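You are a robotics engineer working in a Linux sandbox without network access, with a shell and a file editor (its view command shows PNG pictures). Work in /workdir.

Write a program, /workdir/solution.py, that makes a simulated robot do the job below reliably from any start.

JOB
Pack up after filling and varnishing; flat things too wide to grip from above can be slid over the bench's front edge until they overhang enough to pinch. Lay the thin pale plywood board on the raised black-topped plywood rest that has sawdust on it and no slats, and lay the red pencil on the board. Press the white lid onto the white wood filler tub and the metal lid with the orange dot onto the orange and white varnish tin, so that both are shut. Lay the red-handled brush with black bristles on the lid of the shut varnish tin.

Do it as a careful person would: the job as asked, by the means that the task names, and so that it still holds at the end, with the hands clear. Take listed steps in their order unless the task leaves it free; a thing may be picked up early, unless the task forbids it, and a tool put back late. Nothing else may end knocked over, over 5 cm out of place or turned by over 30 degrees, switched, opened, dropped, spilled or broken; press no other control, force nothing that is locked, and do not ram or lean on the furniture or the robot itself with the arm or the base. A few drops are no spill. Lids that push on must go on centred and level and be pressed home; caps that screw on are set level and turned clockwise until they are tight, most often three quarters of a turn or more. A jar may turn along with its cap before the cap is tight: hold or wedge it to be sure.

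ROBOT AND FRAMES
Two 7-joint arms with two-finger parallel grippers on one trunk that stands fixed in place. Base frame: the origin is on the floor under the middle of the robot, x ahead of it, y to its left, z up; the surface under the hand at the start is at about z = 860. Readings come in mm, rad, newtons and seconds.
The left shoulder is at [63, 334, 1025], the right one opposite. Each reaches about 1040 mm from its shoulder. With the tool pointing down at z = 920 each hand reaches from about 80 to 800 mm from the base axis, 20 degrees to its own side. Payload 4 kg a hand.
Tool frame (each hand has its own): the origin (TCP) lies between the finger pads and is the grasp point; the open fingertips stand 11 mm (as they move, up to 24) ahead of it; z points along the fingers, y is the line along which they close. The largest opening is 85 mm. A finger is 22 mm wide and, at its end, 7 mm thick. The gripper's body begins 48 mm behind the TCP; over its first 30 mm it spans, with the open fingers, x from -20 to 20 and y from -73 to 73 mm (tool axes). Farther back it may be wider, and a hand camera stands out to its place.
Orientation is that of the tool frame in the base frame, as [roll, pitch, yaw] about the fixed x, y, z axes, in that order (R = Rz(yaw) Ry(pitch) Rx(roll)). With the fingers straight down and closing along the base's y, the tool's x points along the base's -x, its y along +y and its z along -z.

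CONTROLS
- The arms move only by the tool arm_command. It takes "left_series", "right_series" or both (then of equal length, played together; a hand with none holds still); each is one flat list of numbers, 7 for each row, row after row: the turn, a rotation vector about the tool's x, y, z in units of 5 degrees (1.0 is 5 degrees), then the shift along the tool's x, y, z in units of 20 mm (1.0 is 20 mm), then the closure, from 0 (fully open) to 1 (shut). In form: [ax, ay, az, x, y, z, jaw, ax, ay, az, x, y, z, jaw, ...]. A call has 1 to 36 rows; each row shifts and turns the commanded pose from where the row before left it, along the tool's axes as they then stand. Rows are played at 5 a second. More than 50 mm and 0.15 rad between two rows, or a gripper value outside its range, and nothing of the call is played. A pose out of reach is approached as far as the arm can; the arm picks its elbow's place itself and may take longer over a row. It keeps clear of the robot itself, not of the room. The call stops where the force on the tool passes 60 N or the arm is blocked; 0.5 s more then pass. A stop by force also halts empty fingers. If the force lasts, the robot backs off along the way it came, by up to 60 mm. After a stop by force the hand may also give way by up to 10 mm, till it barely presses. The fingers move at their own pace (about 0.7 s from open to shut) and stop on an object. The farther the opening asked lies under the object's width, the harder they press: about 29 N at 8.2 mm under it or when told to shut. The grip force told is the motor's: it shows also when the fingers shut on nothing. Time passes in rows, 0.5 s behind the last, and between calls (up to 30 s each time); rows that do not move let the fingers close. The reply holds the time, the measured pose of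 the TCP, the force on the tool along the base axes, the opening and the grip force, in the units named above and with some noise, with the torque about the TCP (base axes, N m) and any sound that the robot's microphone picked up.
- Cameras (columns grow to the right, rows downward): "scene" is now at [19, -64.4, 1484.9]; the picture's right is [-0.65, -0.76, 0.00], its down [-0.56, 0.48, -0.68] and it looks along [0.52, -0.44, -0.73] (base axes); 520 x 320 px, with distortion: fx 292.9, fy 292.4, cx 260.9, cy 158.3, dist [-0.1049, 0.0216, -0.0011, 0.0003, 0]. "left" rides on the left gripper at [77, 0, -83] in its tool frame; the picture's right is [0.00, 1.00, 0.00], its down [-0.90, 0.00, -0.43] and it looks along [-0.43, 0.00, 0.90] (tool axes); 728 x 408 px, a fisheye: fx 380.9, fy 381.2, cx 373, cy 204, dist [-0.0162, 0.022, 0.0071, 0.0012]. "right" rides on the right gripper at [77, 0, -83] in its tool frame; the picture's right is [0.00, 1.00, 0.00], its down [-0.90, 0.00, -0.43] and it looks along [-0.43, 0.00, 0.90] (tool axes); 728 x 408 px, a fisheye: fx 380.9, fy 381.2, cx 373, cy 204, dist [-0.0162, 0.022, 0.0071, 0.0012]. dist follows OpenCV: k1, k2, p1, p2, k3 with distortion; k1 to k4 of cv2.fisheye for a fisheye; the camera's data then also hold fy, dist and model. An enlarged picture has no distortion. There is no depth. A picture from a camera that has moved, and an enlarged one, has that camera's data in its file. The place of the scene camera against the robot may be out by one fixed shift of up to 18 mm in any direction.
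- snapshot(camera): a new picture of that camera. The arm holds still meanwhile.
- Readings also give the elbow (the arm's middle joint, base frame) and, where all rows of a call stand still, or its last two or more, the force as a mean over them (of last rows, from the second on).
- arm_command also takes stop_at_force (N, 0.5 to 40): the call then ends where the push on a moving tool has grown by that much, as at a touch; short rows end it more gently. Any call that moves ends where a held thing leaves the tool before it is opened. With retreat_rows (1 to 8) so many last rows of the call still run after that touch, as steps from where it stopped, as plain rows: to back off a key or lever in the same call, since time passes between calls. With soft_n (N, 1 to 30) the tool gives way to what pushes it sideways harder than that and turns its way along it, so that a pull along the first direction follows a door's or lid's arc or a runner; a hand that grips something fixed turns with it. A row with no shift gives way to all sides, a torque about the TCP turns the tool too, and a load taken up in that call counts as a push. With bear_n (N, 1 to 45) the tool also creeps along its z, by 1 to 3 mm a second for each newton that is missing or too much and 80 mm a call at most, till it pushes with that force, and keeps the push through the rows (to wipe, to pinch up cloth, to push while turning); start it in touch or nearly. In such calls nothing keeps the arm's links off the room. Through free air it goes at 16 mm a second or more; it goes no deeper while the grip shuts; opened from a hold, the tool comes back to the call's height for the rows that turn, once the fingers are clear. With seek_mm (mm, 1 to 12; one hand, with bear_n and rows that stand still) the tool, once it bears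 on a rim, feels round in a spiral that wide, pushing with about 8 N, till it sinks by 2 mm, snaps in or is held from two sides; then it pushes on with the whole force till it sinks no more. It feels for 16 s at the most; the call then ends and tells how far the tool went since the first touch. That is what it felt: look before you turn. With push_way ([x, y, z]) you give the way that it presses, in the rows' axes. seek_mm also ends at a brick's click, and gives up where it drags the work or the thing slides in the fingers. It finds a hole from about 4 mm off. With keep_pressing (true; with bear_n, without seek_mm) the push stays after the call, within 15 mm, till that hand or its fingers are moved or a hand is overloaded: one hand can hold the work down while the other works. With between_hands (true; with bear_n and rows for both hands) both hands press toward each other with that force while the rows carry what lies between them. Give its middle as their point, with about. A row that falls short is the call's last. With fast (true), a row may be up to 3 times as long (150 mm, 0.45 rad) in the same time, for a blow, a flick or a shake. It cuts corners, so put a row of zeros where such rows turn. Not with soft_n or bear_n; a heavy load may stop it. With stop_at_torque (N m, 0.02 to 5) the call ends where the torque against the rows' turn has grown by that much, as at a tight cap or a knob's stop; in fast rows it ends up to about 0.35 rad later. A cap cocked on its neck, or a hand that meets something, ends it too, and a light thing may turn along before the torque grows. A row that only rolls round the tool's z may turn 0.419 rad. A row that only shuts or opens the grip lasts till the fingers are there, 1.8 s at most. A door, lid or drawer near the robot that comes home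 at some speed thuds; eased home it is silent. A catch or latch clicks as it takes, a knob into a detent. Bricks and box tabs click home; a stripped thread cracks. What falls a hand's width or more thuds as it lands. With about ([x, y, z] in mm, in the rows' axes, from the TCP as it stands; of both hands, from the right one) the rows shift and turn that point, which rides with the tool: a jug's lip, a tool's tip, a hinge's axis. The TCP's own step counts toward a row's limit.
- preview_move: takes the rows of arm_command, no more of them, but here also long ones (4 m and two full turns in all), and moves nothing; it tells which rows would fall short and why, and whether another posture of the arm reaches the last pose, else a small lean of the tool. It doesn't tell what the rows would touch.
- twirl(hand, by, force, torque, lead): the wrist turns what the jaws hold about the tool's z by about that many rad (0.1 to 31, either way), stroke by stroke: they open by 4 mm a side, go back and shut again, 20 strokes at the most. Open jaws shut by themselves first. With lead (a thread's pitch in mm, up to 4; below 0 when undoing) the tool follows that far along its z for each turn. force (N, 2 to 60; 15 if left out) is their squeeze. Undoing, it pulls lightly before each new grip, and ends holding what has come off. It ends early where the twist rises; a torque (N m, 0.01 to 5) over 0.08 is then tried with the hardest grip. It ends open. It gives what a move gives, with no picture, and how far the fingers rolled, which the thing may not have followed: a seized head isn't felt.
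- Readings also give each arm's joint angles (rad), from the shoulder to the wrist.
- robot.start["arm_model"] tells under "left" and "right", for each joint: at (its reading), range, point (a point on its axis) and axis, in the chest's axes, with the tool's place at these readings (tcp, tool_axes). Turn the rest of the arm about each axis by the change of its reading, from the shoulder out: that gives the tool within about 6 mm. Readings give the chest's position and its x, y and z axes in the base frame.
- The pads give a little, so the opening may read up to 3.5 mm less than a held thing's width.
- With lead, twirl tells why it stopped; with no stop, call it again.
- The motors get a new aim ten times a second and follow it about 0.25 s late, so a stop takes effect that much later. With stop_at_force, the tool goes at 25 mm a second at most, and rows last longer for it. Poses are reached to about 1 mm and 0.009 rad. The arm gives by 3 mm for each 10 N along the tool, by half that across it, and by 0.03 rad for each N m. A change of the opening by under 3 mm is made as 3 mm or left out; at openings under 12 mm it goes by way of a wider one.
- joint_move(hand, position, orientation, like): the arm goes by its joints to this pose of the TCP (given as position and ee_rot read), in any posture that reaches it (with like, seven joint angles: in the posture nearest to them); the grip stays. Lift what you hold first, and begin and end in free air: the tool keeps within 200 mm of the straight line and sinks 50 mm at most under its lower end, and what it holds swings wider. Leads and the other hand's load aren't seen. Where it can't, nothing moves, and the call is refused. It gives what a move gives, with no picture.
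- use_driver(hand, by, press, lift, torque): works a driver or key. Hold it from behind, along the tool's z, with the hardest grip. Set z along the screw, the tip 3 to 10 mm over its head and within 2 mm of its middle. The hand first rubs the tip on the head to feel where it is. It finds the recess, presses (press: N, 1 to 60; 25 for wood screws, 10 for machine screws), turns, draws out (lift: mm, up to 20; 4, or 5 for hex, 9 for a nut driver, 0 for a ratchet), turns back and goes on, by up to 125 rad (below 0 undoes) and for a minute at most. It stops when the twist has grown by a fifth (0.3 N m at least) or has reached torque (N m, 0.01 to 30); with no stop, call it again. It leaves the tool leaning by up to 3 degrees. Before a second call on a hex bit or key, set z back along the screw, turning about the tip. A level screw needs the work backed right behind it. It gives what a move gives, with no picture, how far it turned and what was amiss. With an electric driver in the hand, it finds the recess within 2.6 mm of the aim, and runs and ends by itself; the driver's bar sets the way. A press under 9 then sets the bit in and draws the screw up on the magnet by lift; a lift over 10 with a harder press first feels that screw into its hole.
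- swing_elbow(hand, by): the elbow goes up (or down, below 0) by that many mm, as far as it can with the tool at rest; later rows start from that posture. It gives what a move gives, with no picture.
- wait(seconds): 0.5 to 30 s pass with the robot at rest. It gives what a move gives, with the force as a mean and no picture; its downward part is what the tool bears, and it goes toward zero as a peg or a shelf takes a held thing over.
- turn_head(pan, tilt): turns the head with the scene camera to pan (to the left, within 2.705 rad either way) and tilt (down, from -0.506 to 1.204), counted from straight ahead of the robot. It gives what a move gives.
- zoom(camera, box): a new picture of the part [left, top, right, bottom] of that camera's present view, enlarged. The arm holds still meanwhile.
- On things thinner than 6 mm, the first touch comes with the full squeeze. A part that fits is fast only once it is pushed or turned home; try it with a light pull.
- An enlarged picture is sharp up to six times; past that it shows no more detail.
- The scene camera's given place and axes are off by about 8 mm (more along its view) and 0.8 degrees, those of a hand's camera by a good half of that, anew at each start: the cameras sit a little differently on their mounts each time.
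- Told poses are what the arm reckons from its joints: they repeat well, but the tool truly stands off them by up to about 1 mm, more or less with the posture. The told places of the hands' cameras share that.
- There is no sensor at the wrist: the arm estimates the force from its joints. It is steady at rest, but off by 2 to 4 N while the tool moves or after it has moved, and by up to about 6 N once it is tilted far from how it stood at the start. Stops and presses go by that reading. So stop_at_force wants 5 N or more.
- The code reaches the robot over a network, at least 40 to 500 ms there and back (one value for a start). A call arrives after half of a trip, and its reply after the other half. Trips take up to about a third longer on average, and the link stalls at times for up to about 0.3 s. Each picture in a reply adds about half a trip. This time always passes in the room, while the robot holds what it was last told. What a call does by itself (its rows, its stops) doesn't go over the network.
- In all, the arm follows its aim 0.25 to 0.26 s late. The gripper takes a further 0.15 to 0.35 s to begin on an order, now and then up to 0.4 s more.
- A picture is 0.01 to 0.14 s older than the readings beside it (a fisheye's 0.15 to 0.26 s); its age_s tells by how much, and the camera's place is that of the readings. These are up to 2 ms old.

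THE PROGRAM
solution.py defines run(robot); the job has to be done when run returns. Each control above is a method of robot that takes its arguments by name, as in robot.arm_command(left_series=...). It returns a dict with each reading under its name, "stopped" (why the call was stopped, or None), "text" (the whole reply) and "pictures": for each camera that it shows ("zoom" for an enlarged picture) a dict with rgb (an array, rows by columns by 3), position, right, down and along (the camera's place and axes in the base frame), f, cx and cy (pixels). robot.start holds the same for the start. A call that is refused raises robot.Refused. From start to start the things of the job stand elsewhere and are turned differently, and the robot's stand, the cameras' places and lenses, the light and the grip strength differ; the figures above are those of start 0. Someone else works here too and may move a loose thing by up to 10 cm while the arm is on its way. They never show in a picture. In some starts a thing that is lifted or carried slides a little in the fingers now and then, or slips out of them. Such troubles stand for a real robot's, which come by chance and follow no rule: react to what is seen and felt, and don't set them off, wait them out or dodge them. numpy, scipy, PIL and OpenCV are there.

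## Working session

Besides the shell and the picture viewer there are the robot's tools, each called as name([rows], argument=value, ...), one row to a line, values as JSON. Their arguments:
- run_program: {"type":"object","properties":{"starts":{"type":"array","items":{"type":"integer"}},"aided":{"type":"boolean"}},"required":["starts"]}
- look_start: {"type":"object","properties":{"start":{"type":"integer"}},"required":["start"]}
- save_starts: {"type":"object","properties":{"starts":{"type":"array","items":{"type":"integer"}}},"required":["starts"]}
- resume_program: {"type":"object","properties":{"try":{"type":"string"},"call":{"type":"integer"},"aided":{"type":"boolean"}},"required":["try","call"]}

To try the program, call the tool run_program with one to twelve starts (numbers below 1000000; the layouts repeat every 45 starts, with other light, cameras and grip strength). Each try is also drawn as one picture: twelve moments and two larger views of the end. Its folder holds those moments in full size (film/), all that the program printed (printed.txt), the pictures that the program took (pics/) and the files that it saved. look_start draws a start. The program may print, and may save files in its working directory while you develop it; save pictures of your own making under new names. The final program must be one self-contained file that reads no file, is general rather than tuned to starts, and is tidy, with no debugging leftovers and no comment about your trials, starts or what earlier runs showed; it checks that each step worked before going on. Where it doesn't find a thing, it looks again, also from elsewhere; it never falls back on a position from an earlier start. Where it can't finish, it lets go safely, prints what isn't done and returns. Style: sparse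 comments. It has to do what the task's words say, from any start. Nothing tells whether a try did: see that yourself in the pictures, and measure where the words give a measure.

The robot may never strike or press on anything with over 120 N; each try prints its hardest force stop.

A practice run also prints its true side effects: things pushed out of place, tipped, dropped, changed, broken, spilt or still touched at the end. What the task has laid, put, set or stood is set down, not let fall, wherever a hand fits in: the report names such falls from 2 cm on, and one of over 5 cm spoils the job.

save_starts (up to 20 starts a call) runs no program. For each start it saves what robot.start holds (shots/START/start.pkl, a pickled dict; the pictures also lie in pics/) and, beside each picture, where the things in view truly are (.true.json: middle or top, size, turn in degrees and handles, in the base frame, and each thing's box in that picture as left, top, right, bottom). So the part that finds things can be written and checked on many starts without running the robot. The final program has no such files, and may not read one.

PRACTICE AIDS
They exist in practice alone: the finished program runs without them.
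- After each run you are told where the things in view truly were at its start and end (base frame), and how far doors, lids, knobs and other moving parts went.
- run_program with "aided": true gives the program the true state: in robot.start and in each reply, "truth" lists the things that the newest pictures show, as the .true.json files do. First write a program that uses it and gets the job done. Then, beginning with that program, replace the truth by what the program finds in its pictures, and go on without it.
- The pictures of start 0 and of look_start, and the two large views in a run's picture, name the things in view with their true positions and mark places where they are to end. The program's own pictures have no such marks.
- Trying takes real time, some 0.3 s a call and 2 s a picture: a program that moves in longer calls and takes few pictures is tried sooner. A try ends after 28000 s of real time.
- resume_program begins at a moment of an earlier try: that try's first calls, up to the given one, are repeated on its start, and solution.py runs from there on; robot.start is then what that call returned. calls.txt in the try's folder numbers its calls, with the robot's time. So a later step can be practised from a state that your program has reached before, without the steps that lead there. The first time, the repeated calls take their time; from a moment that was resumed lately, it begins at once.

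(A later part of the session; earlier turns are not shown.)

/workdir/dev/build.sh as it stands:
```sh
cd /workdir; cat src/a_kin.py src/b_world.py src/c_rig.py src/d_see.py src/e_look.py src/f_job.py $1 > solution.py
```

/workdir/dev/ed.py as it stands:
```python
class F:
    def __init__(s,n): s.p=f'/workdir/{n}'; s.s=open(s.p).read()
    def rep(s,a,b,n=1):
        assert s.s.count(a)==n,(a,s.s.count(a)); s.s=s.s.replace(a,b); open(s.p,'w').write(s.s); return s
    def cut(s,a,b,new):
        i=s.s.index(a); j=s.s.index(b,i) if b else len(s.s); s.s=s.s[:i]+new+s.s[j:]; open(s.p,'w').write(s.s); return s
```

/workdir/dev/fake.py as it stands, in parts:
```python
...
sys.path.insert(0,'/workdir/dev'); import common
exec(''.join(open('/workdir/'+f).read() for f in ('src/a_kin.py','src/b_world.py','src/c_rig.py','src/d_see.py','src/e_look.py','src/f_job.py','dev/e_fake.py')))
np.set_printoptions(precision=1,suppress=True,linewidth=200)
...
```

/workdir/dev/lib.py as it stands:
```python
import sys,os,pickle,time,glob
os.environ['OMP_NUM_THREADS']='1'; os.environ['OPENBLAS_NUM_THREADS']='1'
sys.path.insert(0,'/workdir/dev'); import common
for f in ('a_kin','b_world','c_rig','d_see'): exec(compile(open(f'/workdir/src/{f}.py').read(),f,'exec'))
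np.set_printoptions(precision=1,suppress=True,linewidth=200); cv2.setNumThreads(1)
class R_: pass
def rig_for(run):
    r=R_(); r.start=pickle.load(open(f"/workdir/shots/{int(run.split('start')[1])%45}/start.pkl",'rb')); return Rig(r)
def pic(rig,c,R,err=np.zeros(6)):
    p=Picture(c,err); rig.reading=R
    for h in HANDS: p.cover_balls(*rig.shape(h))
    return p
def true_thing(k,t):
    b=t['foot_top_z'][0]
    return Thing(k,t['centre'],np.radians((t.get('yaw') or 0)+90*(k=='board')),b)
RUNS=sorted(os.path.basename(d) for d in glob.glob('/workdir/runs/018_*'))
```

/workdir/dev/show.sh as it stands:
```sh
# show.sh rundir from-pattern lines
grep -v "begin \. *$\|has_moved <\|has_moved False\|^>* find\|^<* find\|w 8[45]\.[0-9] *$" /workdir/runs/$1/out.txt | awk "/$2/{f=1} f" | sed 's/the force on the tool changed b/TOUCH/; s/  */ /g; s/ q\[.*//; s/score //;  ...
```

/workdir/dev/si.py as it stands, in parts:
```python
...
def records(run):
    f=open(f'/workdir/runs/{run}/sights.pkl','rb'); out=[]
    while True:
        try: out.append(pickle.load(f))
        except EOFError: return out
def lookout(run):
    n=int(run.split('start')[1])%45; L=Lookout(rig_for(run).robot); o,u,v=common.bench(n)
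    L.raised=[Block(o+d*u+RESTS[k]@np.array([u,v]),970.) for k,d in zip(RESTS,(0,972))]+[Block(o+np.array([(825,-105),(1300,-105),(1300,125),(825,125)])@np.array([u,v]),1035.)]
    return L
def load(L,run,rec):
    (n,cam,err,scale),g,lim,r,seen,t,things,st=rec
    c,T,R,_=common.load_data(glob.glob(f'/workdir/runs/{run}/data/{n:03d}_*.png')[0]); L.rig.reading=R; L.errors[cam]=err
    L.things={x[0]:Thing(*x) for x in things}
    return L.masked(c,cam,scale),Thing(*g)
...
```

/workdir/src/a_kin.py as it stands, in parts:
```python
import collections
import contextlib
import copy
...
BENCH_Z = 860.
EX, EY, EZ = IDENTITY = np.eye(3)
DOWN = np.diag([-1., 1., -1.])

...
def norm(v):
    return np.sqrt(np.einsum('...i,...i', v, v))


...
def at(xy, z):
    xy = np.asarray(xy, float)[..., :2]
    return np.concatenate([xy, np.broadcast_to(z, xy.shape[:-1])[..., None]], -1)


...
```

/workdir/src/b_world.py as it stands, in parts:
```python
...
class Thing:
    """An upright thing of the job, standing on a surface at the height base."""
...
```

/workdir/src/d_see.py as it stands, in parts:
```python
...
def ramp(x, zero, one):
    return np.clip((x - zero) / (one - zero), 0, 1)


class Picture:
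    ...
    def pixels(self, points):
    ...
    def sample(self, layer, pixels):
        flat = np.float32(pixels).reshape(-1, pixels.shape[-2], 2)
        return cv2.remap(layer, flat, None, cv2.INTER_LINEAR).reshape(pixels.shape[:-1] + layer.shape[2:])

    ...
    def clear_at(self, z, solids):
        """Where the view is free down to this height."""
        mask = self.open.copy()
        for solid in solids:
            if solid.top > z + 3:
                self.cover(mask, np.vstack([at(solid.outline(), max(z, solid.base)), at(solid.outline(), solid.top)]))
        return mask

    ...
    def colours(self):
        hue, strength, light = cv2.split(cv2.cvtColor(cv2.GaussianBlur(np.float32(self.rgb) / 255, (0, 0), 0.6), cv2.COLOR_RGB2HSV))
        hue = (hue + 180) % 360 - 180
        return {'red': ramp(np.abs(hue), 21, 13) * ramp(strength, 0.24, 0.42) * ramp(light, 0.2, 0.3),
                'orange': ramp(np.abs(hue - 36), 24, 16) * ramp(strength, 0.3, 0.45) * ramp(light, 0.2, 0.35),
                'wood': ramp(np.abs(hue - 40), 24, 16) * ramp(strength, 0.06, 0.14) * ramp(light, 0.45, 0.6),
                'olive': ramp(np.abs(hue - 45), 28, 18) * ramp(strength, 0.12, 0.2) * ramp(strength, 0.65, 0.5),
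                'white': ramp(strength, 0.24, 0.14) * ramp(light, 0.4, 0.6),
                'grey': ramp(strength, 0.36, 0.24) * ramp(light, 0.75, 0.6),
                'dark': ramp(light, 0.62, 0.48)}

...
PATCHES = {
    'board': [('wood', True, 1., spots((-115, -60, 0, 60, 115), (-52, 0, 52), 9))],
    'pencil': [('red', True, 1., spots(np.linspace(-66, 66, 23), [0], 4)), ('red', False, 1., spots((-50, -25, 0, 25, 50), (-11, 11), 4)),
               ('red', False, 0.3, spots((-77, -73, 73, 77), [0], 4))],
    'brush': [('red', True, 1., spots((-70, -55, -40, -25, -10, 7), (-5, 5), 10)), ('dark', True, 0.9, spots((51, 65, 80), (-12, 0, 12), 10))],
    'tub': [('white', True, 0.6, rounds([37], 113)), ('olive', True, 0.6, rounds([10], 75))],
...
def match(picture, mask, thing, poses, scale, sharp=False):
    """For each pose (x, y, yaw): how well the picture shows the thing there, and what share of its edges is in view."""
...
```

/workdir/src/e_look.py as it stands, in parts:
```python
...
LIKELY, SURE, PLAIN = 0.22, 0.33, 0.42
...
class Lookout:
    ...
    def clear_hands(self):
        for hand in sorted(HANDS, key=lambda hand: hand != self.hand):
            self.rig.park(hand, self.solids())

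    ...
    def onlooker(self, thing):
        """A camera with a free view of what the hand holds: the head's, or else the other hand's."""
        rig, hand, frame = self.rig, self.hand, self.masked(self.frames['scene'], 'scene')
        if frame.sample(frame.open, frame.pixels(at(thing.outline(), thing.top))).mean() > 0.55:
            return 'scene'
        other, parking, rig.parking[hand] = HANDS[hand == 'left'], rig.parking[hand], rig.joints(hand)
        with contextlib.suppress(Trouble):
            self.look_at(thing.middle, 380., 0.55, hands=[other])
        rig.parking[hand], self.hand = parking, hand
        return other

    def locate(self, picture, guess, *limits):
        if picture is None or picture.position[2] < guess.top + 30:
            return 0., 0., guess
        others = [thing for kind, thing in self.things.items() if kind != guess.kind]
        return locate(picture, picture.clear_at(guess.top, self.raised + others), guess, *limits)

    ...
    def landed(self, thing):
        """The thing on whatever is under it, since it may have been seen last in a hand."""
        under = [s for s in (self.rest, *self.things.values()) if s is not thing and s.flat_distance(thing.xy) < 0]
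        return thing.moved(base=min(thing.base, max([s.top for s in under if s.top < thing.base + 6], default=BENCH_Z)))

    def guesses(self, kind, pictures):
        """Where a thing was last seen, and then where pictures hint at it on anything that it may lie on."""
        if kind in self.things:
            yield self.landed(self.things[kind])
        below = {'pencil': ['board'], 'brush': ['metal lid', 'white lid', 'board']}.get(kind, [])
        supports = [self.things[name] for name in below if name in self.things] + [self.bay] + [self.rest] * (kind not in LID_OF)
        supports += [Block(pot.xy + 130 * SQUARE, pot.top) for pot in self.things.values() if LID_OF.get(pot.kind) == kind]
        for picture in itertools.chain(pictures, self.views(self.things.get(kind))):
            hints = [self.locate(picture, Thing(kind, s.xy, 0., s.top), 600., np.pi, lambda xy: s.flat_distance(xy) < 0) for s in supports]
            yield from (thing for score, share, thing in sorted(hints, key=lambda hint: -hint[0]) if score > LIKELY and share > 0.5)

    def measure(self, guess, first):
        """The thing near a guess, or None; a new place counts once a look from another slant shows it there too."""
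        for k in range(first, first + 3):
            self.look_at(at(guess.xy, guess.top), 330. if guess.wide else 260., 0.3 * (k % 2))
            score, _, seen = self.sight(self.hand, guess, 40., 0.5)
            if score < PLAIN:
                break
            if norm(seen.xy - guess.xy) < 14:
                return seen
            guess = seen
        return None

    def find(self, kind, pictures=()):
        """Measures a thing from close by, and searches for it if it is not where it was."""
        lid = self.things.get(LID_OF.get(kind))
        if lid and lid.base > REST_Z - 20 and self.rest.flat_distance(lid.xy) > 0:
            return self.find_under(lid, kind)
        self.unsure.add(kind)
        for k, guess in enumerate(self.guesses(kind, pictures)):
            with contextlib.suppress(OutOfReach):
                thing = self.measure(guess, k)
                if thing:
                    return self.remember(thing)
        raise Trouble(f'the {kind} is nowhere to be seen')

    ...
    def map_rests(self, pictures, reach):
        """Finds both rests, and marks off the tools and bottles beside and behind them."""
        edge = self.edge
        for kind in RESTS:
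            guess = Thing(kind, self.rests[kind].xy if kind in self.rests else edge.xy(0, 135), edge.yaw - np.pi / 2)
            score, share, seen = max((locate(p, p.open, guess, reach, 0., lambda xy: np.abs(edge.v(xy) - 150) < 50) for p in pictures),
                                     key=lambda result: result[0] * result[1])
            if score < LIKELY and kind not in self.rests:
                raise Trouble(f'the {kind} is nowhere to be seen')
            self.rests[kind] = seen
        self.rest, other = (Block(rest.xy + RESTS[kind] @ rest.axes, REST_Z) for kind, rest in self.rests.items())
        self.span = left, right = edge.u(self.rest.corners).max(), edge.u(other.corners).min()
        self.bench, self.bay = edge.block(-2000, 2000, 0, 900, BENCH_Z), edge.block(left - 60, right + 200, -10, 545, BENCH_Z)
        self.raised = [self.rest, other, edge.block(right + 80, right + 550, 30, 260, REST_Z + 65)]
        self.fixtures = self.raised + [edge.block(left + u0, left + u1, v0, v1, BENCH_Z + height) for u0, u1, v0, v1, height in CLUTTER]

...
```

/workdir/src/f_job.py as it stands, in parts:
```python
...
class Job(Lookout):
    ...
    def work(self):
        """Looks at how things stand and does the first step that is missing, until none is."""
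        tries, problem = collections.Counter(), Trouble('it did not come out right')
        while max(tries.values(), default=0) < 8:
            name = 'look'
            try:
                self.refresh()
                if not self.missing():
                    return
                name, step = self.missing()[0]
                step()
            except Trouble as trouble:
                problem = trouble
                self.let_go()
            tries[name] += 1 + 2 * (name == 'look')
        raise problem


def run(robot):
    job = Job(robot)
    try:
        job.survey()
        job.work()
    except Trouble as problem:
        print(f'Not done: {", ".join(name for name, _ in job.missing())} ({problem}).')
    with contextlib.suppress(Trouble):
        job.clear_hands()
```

View /tmp/m.png

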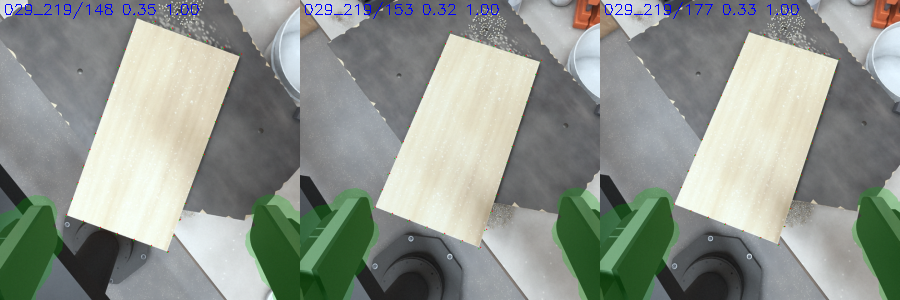

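```bash
cd /workdir/dev; sed -n 1,22p si.py; cat > colstat.py <<'E'
from si import *
import glob
R=collections.defaultdict(list); keep=[]
for d in sorted(glob.glob('/workdir/runs/02[3789]_start*')):
    run=d.split('/')[-1]
    try: L=lookout(run)
    except Exception as e: continue
    n=collections.Counter()
    for rec in records(run):
        t=rec[5]; kind,xy,yaw,base=rec[4]
        if not t or rec[2][0]!=40 or norm(Thing(kind,xy,yaw,base).middle-t['centre'])>12: continue
        n[kind,base>900]+=1
        if n[kind,base>900]>2: continue
        p,g=load(L,run,rec); x=Thing(kind,xy,yaw,base); mask=p.clear_at(g.top,L.raised+[t for k,t in L.things.items() if k!=g.kind])
        for i,(c,w,wt,where) in enumerate(PATCHES[kind]):
            loc=np.array(where); px=p.pixels(at(x.xy+loc[:,:2]@x.axes,x.base+loc[:,2]))[None]; seen=p.sample(mask,px)[0]>0
            if not seen.any(): continue
            f=1-wt*np.abs(p.sample(p.colours[c],px)[0]-w)[seen].mean()
            hsv=cv2.cvtColor(np.float32(p.sample(cv2.GaussianBlur(p.rgb,(0,0),.6),px))/255,cv2.COLOR_RGB2HSV)[0][seen]; hsv[:,0]=(hsv[:,0]+180)%360-180
            R[kind+'^'*(base>900),c+'+-'[not w]+str(i)].append((f,run[-3:]+'/'+str(rec[0][0]),np.median(hsv,0)))
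for k,v in sorted(R.items()):
    v.sort(key=lambda e:e[0]); H=np.array([e[2] for e in v])
    print(*k,len(v),'med %.2f'%v[len(v)//2][0],'H%.0f..%.0f S%.2f..%.2f V%.2f..%.2f |'%tuple(np.ravel([H.min(0),H.max(0)],'F')),*['%.2f %s'%e[:2] for e in (v[0],v[3])])
E
python colstat.py
```

```text
# re-run logged sightings with the present matcher: si.py runglob
from lib import *
from multiprocessing import Pool
exec(open('/workdir/src/e_look.py').read())
def records(run):
    f=open(f'/workdir/runs/{run}/sights.pkl','rb'); out=[]
    while True:
        try: out.append(pickle.load(f))
        except EOFError: return out
def lookout(run):
    n=int(run.split('start')[1])%45; L=Lookout(rig_for(run).robot); o,u,v=common.bench(n)
    L.raised=[Block(o+d*u+RESTS[k]@np.array([u,v]),970.) for k,d in zip(RESTS,(0,972))]+[Block(o+np.array([(825,-105),(1300,-105),(1300,125),(825,125)])@np.array([u,v]),1035.)]
    return L
def load(L,run,rec):
    (n,cam,err,scale),g,lim,r,seen,t,things,st=rec
    c,T,R,_=common.load_data(glob.glob(f'/workdir/runs/{run}/data/{n:03d}_*.png')[0]); L.rig.reading=R; L.errors[cam]=err
    L.things={x[0]:Thing(*x) for x in things}
    return L.masked(c,cam,scale),Thing(*g)
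def context(rec):
    st=[s.split()[0] for s in rec[7]]; g=rec[1]
    c=st[-1][:9] if st[-1]!='has_moved' else 'm/'+st[-2][:7]
    return c+(f'{rec[2][0]:.0f}' if c=='take_aim' else ''),g[0]+'^'*int(g[3]>900),'head' if rec[0][1]=='scene' else 'hand'
board wood+0 96 med 1.00 H20..46 S0.10..0.33 V0.60..1.00 | 0.49 220/110 0.58 221/114
board^ wood+0 96 med 0.95 H21..82 S0.04..0.28 V0.65..1.00 | 0.11 221/273 0.38 207/179
brush dark+1 90 med 1.00 H7..30 S0.15..0.42 V0.11..0.30 | 1.00 108/66 1.00 111/445
brush red+0 90 med 1.00 H-1..5 S0.55..0.72 V0.45..0.94 | 0.92 142/71 0.94 152/374
brush^ dark+1 41 med 1.00 H7..30 S0.12..0.45 V0.11..0.33 | 1.00 108/433 1.00 113/441
brush^ red+0 41 med 1.00 H0..4 S0.64..0.72 V0.49..0.91 | 0.92 196/444 0.97 184/441
metal lid orange+0 92 med 1.00 H26..37 S0.41..0.62 V0.54..0.97 | 0.92 221/80 0.95 218/77
metal lid orange-1 92 med 1.00 H-162..132 S0.01..0.17 V0.40..0.96 | 1.00 108/77 1.00 111/360
metal lid^ orange+0 44 med 1.00 H27..35 S0.53..0.65 V0.51..0.98 | 1.00 108/406 1.00 113/397
metal lid^ orange-1 83 med 1.00 H-81..31 S0.01..0.29 V0.31..0.65 | 0.94 189/464 0.98 192/441
pencil red+0 95 med 1.00 H-2..4 S0.48..0.71 V0.51..0.98 | 0.69 139/67 0.87 212/80
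pencil red-1 95 med 1.00 H-167..150 S0.01..0.19 V0.55..0.95 | 1.00 108/70 1.00 111/220
pencil red-2 95 med 1.00 H-68..77 S0.16..0.42 V0.54..0.99 | 1.00 139/190 1.00 165/65
pencil^ red+0 44 med 1.00 H0..5 S0.55..0.73 V0.54..0.88 | 0.81 190/196 0.91 179/188
pencil^ red-1 44 med 1.00 H24..43 S0.15..0.29 V0.64..1.00 | 1.00 108/221 1.00 115/235
pencil^ red-2 44 med 1.00 H-65..109 S0.19..0.38 V0.53..0.96 | 1.00 154/198 1.00 111/244
tin orange+0 92 med 1.00 H28..36 S0.58..0.69 V0.51..0.92 | 1.00 108/84 1.00 111/364
tub olive+1 90 med 1.00 H28..46 S0.21..0.41 V0.31..0.81 | 0.99 221/84 1.00 108/236
tub white+0 90 med 0.92 H-157..41 S0.02..0.18 V0.48..0.93 | 0.63 213/221 0.72 181/205
white lid white+0 90 med 1.00 H-167..45 S0.00..0.11 V0.67..1.00 | 1.00 108/73 1.00 111/255
white lid white+1 90 med 1.00 H-168..90 S0.00..0.11 V0.68..1.00 | 0.99 154/74 1.00 111/79
white lid^ white+0 44 med 1.00 H-160..45 S0.00..0.11 V0.61..1.00 | 0.98 155/346 1.00 112/324
white lid^ white+1 44 med 1.00 H-160..60 S0.00..0.11 V0.63..1.00 | 0.99 155/346 1.00 112/324
```

```bash
cd /workdir; for r in 182 207 213 215 221; do echo "== $r"; grep '^!! \|^! ' runs/029_start$r/out.txt | grep -v '^! ' | cut -c1-110; done
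```

```text
== 182
!! pick_and_lay Moved the brush is no longer where it was seen
!! pick_and_lay OutOfReach no arm reaches there
== 207
!! pick_and_lay OutOfReach no clear way for the left arm
!! relocate Trouble the brush has swung in the fingers
!! pick_and_lay Slipped it slipped out of the fingers
== 213
!! pick_and_lay Trouble the brush is not between the fingers
!! pick_and_lay Trouble the brush is not between the fingers
!! pick_and_lay Trouble the brush is not between the fingers
!! pick_and_lay Trouble the brush is not between the fingers
!! pick_and_lay Trouble the brush is not between the fingers
== 215
!! pick_and_lay Moved the pencil is no longer where it was seen
== 221
!! pinch_and_set Trouble the board is nowhere to be seen
!! find Trouble the board is nowhere to be seen
!! pick_and_lay Slipped it slipped out of the fingers
```

```bash
cd /workdir/dev; python - <<'E'
from ed import F
F('src/d_see.py').rep("""'wood': ramp(np.abs(hue - 40), 24, 16) * ramp(strength, 0.06, 0.14) * ramp(light, 0.45, 0.6),""",
"""'wood': np.maximum(ramp(np.abs(hue - 40), 30, 22) * ramp(strength, 0.04, 0.11) * ramp(light, 0.4, 0.55), glare),""").rep(
"""        hue = (hue + 180) % 360 - 180
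""","""        hue, glare = (hue + 180) % 360 - 180, ramp(light, 0.92, 0.98) * ramp(strength, 0.4, 0.3)
""").rep("ramp(strength, 0.24, 0.14) * ramp(light, 0.4, 0.6)","ramp(strength, 0.26, 0.16) * ramp(light, 0.32, 0.5)")
E
cd ..; sh dev/show.sh 029_start213 "lay_brush" 400 | grep -v "SEE.*scene\|refresh\|let_go\|^! " | cut -c1-110 > /tmp/l.txt; sed -n 1,24p /tmp/l.txt; echo ...; grep -B3 "pick_and_lay Trouble" /tmp/l.txt | grep " a " | awk 'NR%3==1'; grep "begin\|^>> pick" /tmp/l.txt | grep -A1 pick | grep -v "^--"
```

```text
> lay_brush
<<< begin (right cost 0.17 z[ 0.4 -0. -0.9]
 SEE 399 right r40 <brush 573.4 -373.7 168 z860> 0.78 1.00 off 4.7 err [ 1.4 0.3 -0.5]
>> pick_and_lay <brush 573.4 -373.7 168 z860> . <metal lid 803.2 -370.7 -15 z977>
 403 654s a r [ 517.5 -352.1 950.3] F [0. 0.1 1.2] w 67.1 
<<< begin (right cost 1.98 z[ 0.6 -0.4 -0.7]
 404 655s a r [ 535.8 -361.6 902.3] F [ 0.4 0.5 -0.1] w 67.1 
 SEE 405 right r16 <brush 574.9 -374.7 169 z860> 0.80 0.87 off 2.1 err [ 2.9 -0.7 -0.5]
 406 657s a r [ 543. -366.1 883.9] F [1.2 0.3 2.4] w 67.1 stop=7.0 
 407 659s a r [ 543.3 -366. 879.5] F [-0.3 0.1 3.1] w 67.1 stop=5.0 TOUCH 
 408 660s a r [ 543.3 -365.7 886.5] F [-0.1 -0.1 -0.3] w 67.1 
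 SEE 409 right r16 <brush 575.2 -375.4 169 z860> 0.76 0.82 off 2.8 err [ 3.2 -1.4 -0.5]
 410 662s a r [ 543.5 -366. 887.3] F [-0.7 0.3 2.3] w 44.5 
 TRUE brush 571 -376 867 165 1
 411 664s a r [ 543.4 -365.8 886.7] F [0.3 0.3 0.4] w 67.9 
 TRUE brush 571 -376 867 165 0
 412 665s a r [ 517. -351.2 950.8] F [ 1.6 0.2 -0.7] w 67.9 
!! pick_and_lay Trouble the brush is not between the fingers
> lay_brush
<<< begin (right cost 0.14 z[ 0.3 -0.3 -0.9]
 SEE 422 right r40 <brush 574.4 -376.7 166 z860> 0.82 1.00 off 4.0 err [ 3.4 -0.7 -0.5]
>> pick_and_lay <brush 574.4 -376.7 166 z860> . <metal lid 803.2 -370.7 -15 z977>
 426 681s a r [ 519.9 -352.4 950.6] F [0.2 1.1 1.6] w 67.9 
<<< begin (right cost 1.97 z[ 0.6 -0.4 -0.7]
...
 411 664s a r [ 543.4 -365.8 886.7] F [0.3 0.3 0.4] w 67.9 
 435 692s a r [ 520. -352.6 950.4] F [ 1.2 0. -1.2] w 67.9 
 481 744s a r [ 541.4 -366.5 886.1] F [ 0.6 0.2 -0.7] w 67.9 
 505 770s a r [ 516.9 -348.6 950.4] F [0.7 0.7 0.7] w 67.5 
>> pick_and_lay <brush 573.4 -373.7 168 z860> . <metal lid 803.2 -370.7 -15 z977>
<<< begin (right cost 1.98 z[ 0.6 -0.4 -0.7]
>> pick_and_lay <brush 574.4 -376.7 166 z860> . <metal lid 803.2 -370.7 -15 z977>
<<< begin (right cost 1.97 z[ 0.6 -0.4 -0.7]
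>> pick_and_lay <brush 571.9 -376.7 164 z860> . <metal lid 803.2 -370.7 -15 z977>
<<< begin (right cost 1.85 z[ 0.6 -0.4 -0.7]
>> pick_and_lay <brush 570.4 -378.2 161 z860> . <metal lid 803.2 -370.7 -15 z977>
<<< begin (right cost 1.73 z[ 0.6 -0.4 -0.7]
>> pick_and_lay <brush 568.7 -378.9 158 z860> . <metal lid 803.2 -370.7 -15 z977>
<<< begin (right cost 1.61 z[ 0.6 -0.5 -0.7]
>> pick_and_lay <brush 566.4 -380.7 154 z860> . <metal lid 803.2 -370.7 -15 z977>
<<< begin (right cost 1.34 z[ 0.6 -0.3 -0.7]
```

```bash
cd /workdir; python - <<'E'
import glob,re
for f in sorted(glob.glob('runs/02[0-9]_start*/out.txt')):
    L=open(f).read().split('\n')
    for i,l in enumerate(L):
        m=re.match(r'>+ pick_and_lay <(\D+) ',l)
        if not m: continue
        ws=[];end='ok';tilt=0;z=None
        for k in L[i+1:]:
            if k.startswith('!') : end=k.split(None,2)[2][:28]; break
            if re.match(r'> |>+ (pick_and|find)',k): break
            a=re.search(r' a [lr] .* w ([\d.]+)',k); 
            if a: ws.append(float(a[1]))
            a=re.search(r'TRUE '+m[1]+r' .* (\d+)$',k)
            if a: tilt=max(tilt,int(a[1]))
            a=re.search(r'begin \(\w+ cost \S+ z\[(.*?)\]',k)
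            if a and z is None: z=float(a[1].split()[-1])
        if len(ws)<4: continue
        o=ws[2]; c=next((w for w in ws[3:] if w<o-8),None)
        skew=any(abs(o-x)<1.6 for x in (67.5,46.5,51.5,36.5))
        if skew or (m[1]=='brush' and (tilt>9 or o<55)): print(f.split('/')[1][4:],m[1],'SKEW' if skew else '',z,o,c,'tilt',tilt,end)
E
sh dev/show.sh 029_start207 "lay_pencil" 300 | grep -B7 -A3 "no clear way" | cut -c1-150 | head -14
```

```text
start56 brush  -1.0 44.5 24.8 tilt 2 ok
start117 brush  -1.0 60.1 41.2 tilt 70 ok
start117 brush  -1.0 44.4 24.4 tilt 2 ok
start124 brush  -0.9 44.4 24.8 tilt 0 Slipped it slipped out of th
start124 brush  -0.9 44.0 24.8 tilt 1 ok
start142 brush  -1.0 44.5 24.0 tilt 2 ok
start154 brush  -1.0 39.2 18.8 tilt 4 ok
start165 brush  -1.0 39.2 18.4 tilt 1 ok
start172 brush SKEW -0.9 46.4 19.2 tilt 1 ok
start192 brush  -1.0 39.3 21.6 tilt 0 ok
start181 brush SKEW -1.0 67.9 42.0 tilt 3 ok
start207 brush  -1.0 59.8 41.1 tilt 28 Trouble the brush has swung 
start213 brush SKEW -0.7 67.1 44.5 tilt 1 Trouble the brush is not bet
start213 brush SKEW -0.7 67.9 44.5 tilt 0 Trouble the brush is not bet
start213 brush SKEW -0.7 67.9 44.1 tilt 1 Trouble the brush is not bet
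start213 brush SKEW -0.7 67.1 44.5 tilt 0 Trouble the brush is not bet
start213 brush SKEW -0.7 67.9 44.1 tilt 1 Trouble the brush is not bet
start218 brush  -0.9 44.4 24.8 tilt 8 ok
<<< begin (left cost 0.34 z[ 0.4 -0.5 -0.8]
 SEE 460 left r40 <brush 565.1 -343.3 -90 z860> 0.81 0.89 off 5.0 err [-0.9 2.7 -0.5]
>> pick_and_lay <brush 565.1 -343.3 -90 z860> . <metal lid 734.9 -219.3 30 z977>
 461 850s j l [ 394.9 -320.8 1193.7] F [ 0.7 1.9 -3.4] w 85.3 LIKE [-2.4 -1.6 0.3 1.4 -0.7 -1.8 2.4] [-2.8 -1.2 1.1 1.4 -1.4 -1.1 2. ]
 462 856s j l [ 291.2 -280.7 1447.2] F [ 0.5 2.6 -4. ] w 85.3 LIKE [-2.8 -1.1 0.7 1.4 -1.4 -0.9 2.2] [-3. -0.2 2.3 1.4 -1.4 0.6 1. ]
 REFUSED joint_move left [-2.7 -0.7 1.6 1.1 -1.5 0.8 1.4] from [-2.7 -0.4 1.9 1.1 -1.4 0.8 1.4] it found no way there; nothing moved
 475 878s j l [ 519.8 292.4 1298.2] F [ 1.4 -0.4 0.5] w 85.3 LIKE [-2. -1.6 -0.4 1.9 -1.3 1.1 2.5] [-1.6 -1.3 -0.8 1.9 -0.7 0.6 2.1]
!!! begin OutOfReach no clear way for the left arm
!! pick_and_lay OutOfReach no clear way for the left arm
>> relocate <brush 565.1 -343.3 -90 z860> .
>>> pick_and_lay <brush 565.1 -343.3 -90 z860> .
 486 911s a r [ 565.7 -363.9 957. ] F [ 0.4 -2. 1.4] w 59.8 
```

```bash
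cd /workdir/dev; python - <<'E'
from ed import F
F('src/e_look.py').rep("""            yield self.landed(self.things[kind])
""","""            yield 0., self.landed(self.things[kind])
""").rep("yield from (thing for score, share, thing in","yield from ((score, thing) for score, share, thing in").rep(
"""and then where pictures hint at it on anything that it may lie on.""","""and then where, and how well, pictures show it on anything that it may lie on.""").rep(
"def measure(self, guess, first):","def measure(self, guess, first, least):").rep("            if score < PLAIN:\n","            if score < least:\n").rep(
"for k, guess in enumerate(self.guesses(kind, pictures)):","for k, (hint, guess) in enumerate(self.guesses(kind, pictures)):").rep(
"self.measure(guess, k)","self.measure(guess, k, np.clip(1.05 - hint, 0.28, PLAIN))")
F('src/f_job.py').rep("default=0) < 8:","default=0) < 10:").rep("            except Trouble as trouble:","            except (Trouble, self.robot.Refused) as trouble:").rep(
"    except Trouble as problem:","    except (Trouble, robot.Refused) as problem:").rep("""    with contextlib.suppress(Trouble):
        job.clear_hands()""","""    with contextlib.suppress(Trouble, robot.Refused):
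        job.clear_hands()""").rep("1 + 2 * (name == 'look')","1 + 3 * (name == 'look')")
E
python si.py 029 | grep "board\|white\|tub" | cut -c1-125; cd ..; sh dev/build.sh; python - <<'E'
import ast,re,collections
s=open('/workdir/solution.py').read(); t=ast.parse(s)
cnt=collections.Counter(re.findall(r'[A-Za-z_]\w*',s))
names=set()
for n in ast.walk(t):
    if isinstance(n,(ast.FunctionDef,ast.ClassDef)): names.add(n.name)
    if isinstance(n,ast.Name) and isinstance(n.ctx,ast.Store): names.add(n.id)
    if isinstance(n,ast.Attribute) and isinstance(n.ctx,ast.Store): names.add(n.attr)
    if isinstance(n,ast.alias): names.add(n.asname or n.name)
print('unused',[n for n in names if cnt[n]<2])
for f in ast.walk(t):
    if isinstance(f,ast.FunctionDef):
        st={n.id for n in ast.walk(f) if isinstance(n,ast.Name) and isinstance(n.ctx,ast.Store)}|{a.arg for a in f.args.args}; ld={n.id for n in ast.walk(f) if isinstance(n,ast.Name) and isinstance(n.ctx,ast.Load)}
        if st-ld-{'_','self'}: print(f.name,st-ld-{'_','self'})
print(len(s.split('\n')),'lines; longest',max(map(len,s.split('\n'))), re.findall(r'truth|open\(|pickle|print\(',s))
E
grep -n "#" solution.py | cut -c1-160; python dev/fake.py 9 | tail -1
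```

```text
find board hand              n45/45 share 0.82 0.86 score 0.72 0.85 err 1.1 4.5  029_207/129
find board^ hand             n75/75 share 0.94 1.00 score 0.36 0.81 err 1.4 3.6 029_219/509 
find tub hand                n23/23 share 1.00 1.00 score 0.70 0.87 err 0.9 2.3  
find white lid hand          n46/46 share 1.00 1.00 score 0.88 0.91 err 0.9 2.6  
find white lid^ hand         n11/11 share 1.00 1.00 score 0.86 0.90 err 0.7 3.8  
m/centre_ white lid^ hand    n22/22 share 0.42 0.90 score 0.54 0.70 err 2.9 8.9  029_221/522
m/drag board hand            n24/24 share 0.54 0.60 score 0.47 0.58 err 1.8 4.9  029_207/123
m/drag board^ hand           n22/22 share 0.52 0.63 score 0.51 0.83 err 1.1 5.5  029_218/170
m/drag white lid hand        n44/44 share 0.57 0.62 score 0.52 0.79 err 1.6 3.6  
m/press_l white lid^ hand    n11/11 share 0.33 0.42 score 0.29 0.43 err 4.4 10.8 029_184/319 029_223/317
m/press_l white lid^ head 3 hidden
refresh board head           n12/12 share 0.87 0.89 score 0.69 0.79 err 1.4 3.3  
refresh board^ head          n38/43 share 0.37 1.00 score 0.48 0.76 err 2.9 5.2  029_207/372
refresh tub head             n39/41 share 0.32 1.00 score 0.41 0.74 err 1.3 3.7 029_220/214 
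refresh white lid head       n39/41 share 1.00 1.00 score 0.79 0.87 err 0.9 3.9  
refresh white lid^ head      n26/30 share 0.38 1.00 score 0.61 0.81 err 1.3 2.0  
take_aim16 board^ hand       n11/11 share 0.50 0.64 score 0.68 0.85 err 1.2 5.4  029_222/221
take_aim16 board^ head       n2/2 share 0.94 0.94 score 0.86 0.86 err 0.6 0.9  
take_aim16 tub hand          n11/11 share 0.87 1.00 score 0.41 0.71 err 1.4 4.2 029_215/310 
take_aim30 white lid^ hand   n6/17 share 0.82 0.85 score 0.75 0.86 err 2.0 3.9  
take_aim30 white lid^ head   n5/5 share 0.72 0.75 score 0.64 0.81 err 2.6 4.2  
take_aim64 board^ hand       n1/13 share 0.95 0.95 score 0.83 0.83 err 1.5 1.5  
take_aim64 board^ head       n11/11 share 0.87 0.89 score 0.54 0.77 err 4.2 6.9  029_184/132
absent: [('029_182/415', 'brush', 0.39, 0.5), ('029_182/416', 'brush', 0.0, 0.9), ('029_182/421', 'brush', 0.04, 1.0), ('029_
unused ['EX', 'run']
map_rests {'share'}
1695 lines; longest 150 ['print(']
161:# Half length and half width of the straight part, rounding radius and height, in mm.
173:# The corners of the rests' tops, clockwise, with x along the bench.
176:# Room kept free of the arms, from the sawdust rest's right end and the bench's edge: u0, u1, v0, v1, height.
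728:# The radius of a pot's wall at its foot and at its rim.
730:# A colour, whether it has to show, how much that counts, and where.
864:# Scores from which a sighting counts as a hint, as good enough for a glimpse, and for a clear view from above.
1132:# How far the middle stays behind the bench's edge for the pinch, how deep the fingers take the thing,
1133:# and how much extra room the lower finger keeps from what the thing is set on.
1135:# Where along a slim thing the fingers may take it, how wide it is there, and the cost of that hold.
1138:# How far a centred lid sinks over its pot's rim.
1220:        # Both the arm and the thing lag a little behind the aim.
1543:            # Friction lets the crook make up for only a small part of an offset to the side.
9 19s h72 drag:r0.3/17 reac:r0.7/0e1 drag:l0.3/0 pick:l1.1/32w8 drag:l0.1/0 reac:l0.5/10e1 cent:l0.1/90 pres:l0.2/72 drag:r0.1/0 reac:r0.7/-40e1 cent:r0.1/62 pres:r0.2/72 pick:r0.5/46w39
```

```bash
cd /workdir; grep -c "\bEY\b" solution.py; cd dev; python - <<'E'
from ed import F
F('src/a_kin.py').rep("EX, EY, EZ = IDENTITY = np.eye(3)","IDENTITY = np.eye(3)\nEY, EZ = IDENTITY[1:]").rep("import collections\n",'"""Packs up the bench: board on the rest, pencil on the board, both lids pressed home, brush on the tin."""\nimport collections\n')
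F('src/e_look.py').rep("score, share, seen = max((locate(p, p.open, guess, reach, 0., lambda xy: np.abs(edge.v(xy) - 150) < 50) for p in pictures),\n                                     key","score, _, seen = max((locate(p, p.open, guess, reach, 0., lambda xy: np.abs(edge.v(xy) - 150) < 50) for p in pictures),\n                                 key")
E
grep -l "\bEX\b" *.py; cd ..; sh dev/build.sh; python -c "import solution"; python dev/fake.py 10 | tail -1; md5sum solution.py
```

```text
3
10 15s h79 drag:r0.3/17 reac:r0.8/0e1 drag:l0.3/0 pick:l0.7/0w8 drag:l0.1/0 reac:l0.5/10e1 cent:l0.1/90 pres:l0.2/72 drag:r0.2/0 reac:l0.7/-10e1 cent:l0.2/62 pres:l0.2/72 pick:r0.3/17w39
081bed3345b03a16c83cc2dd1b32c45d  solution.py
```

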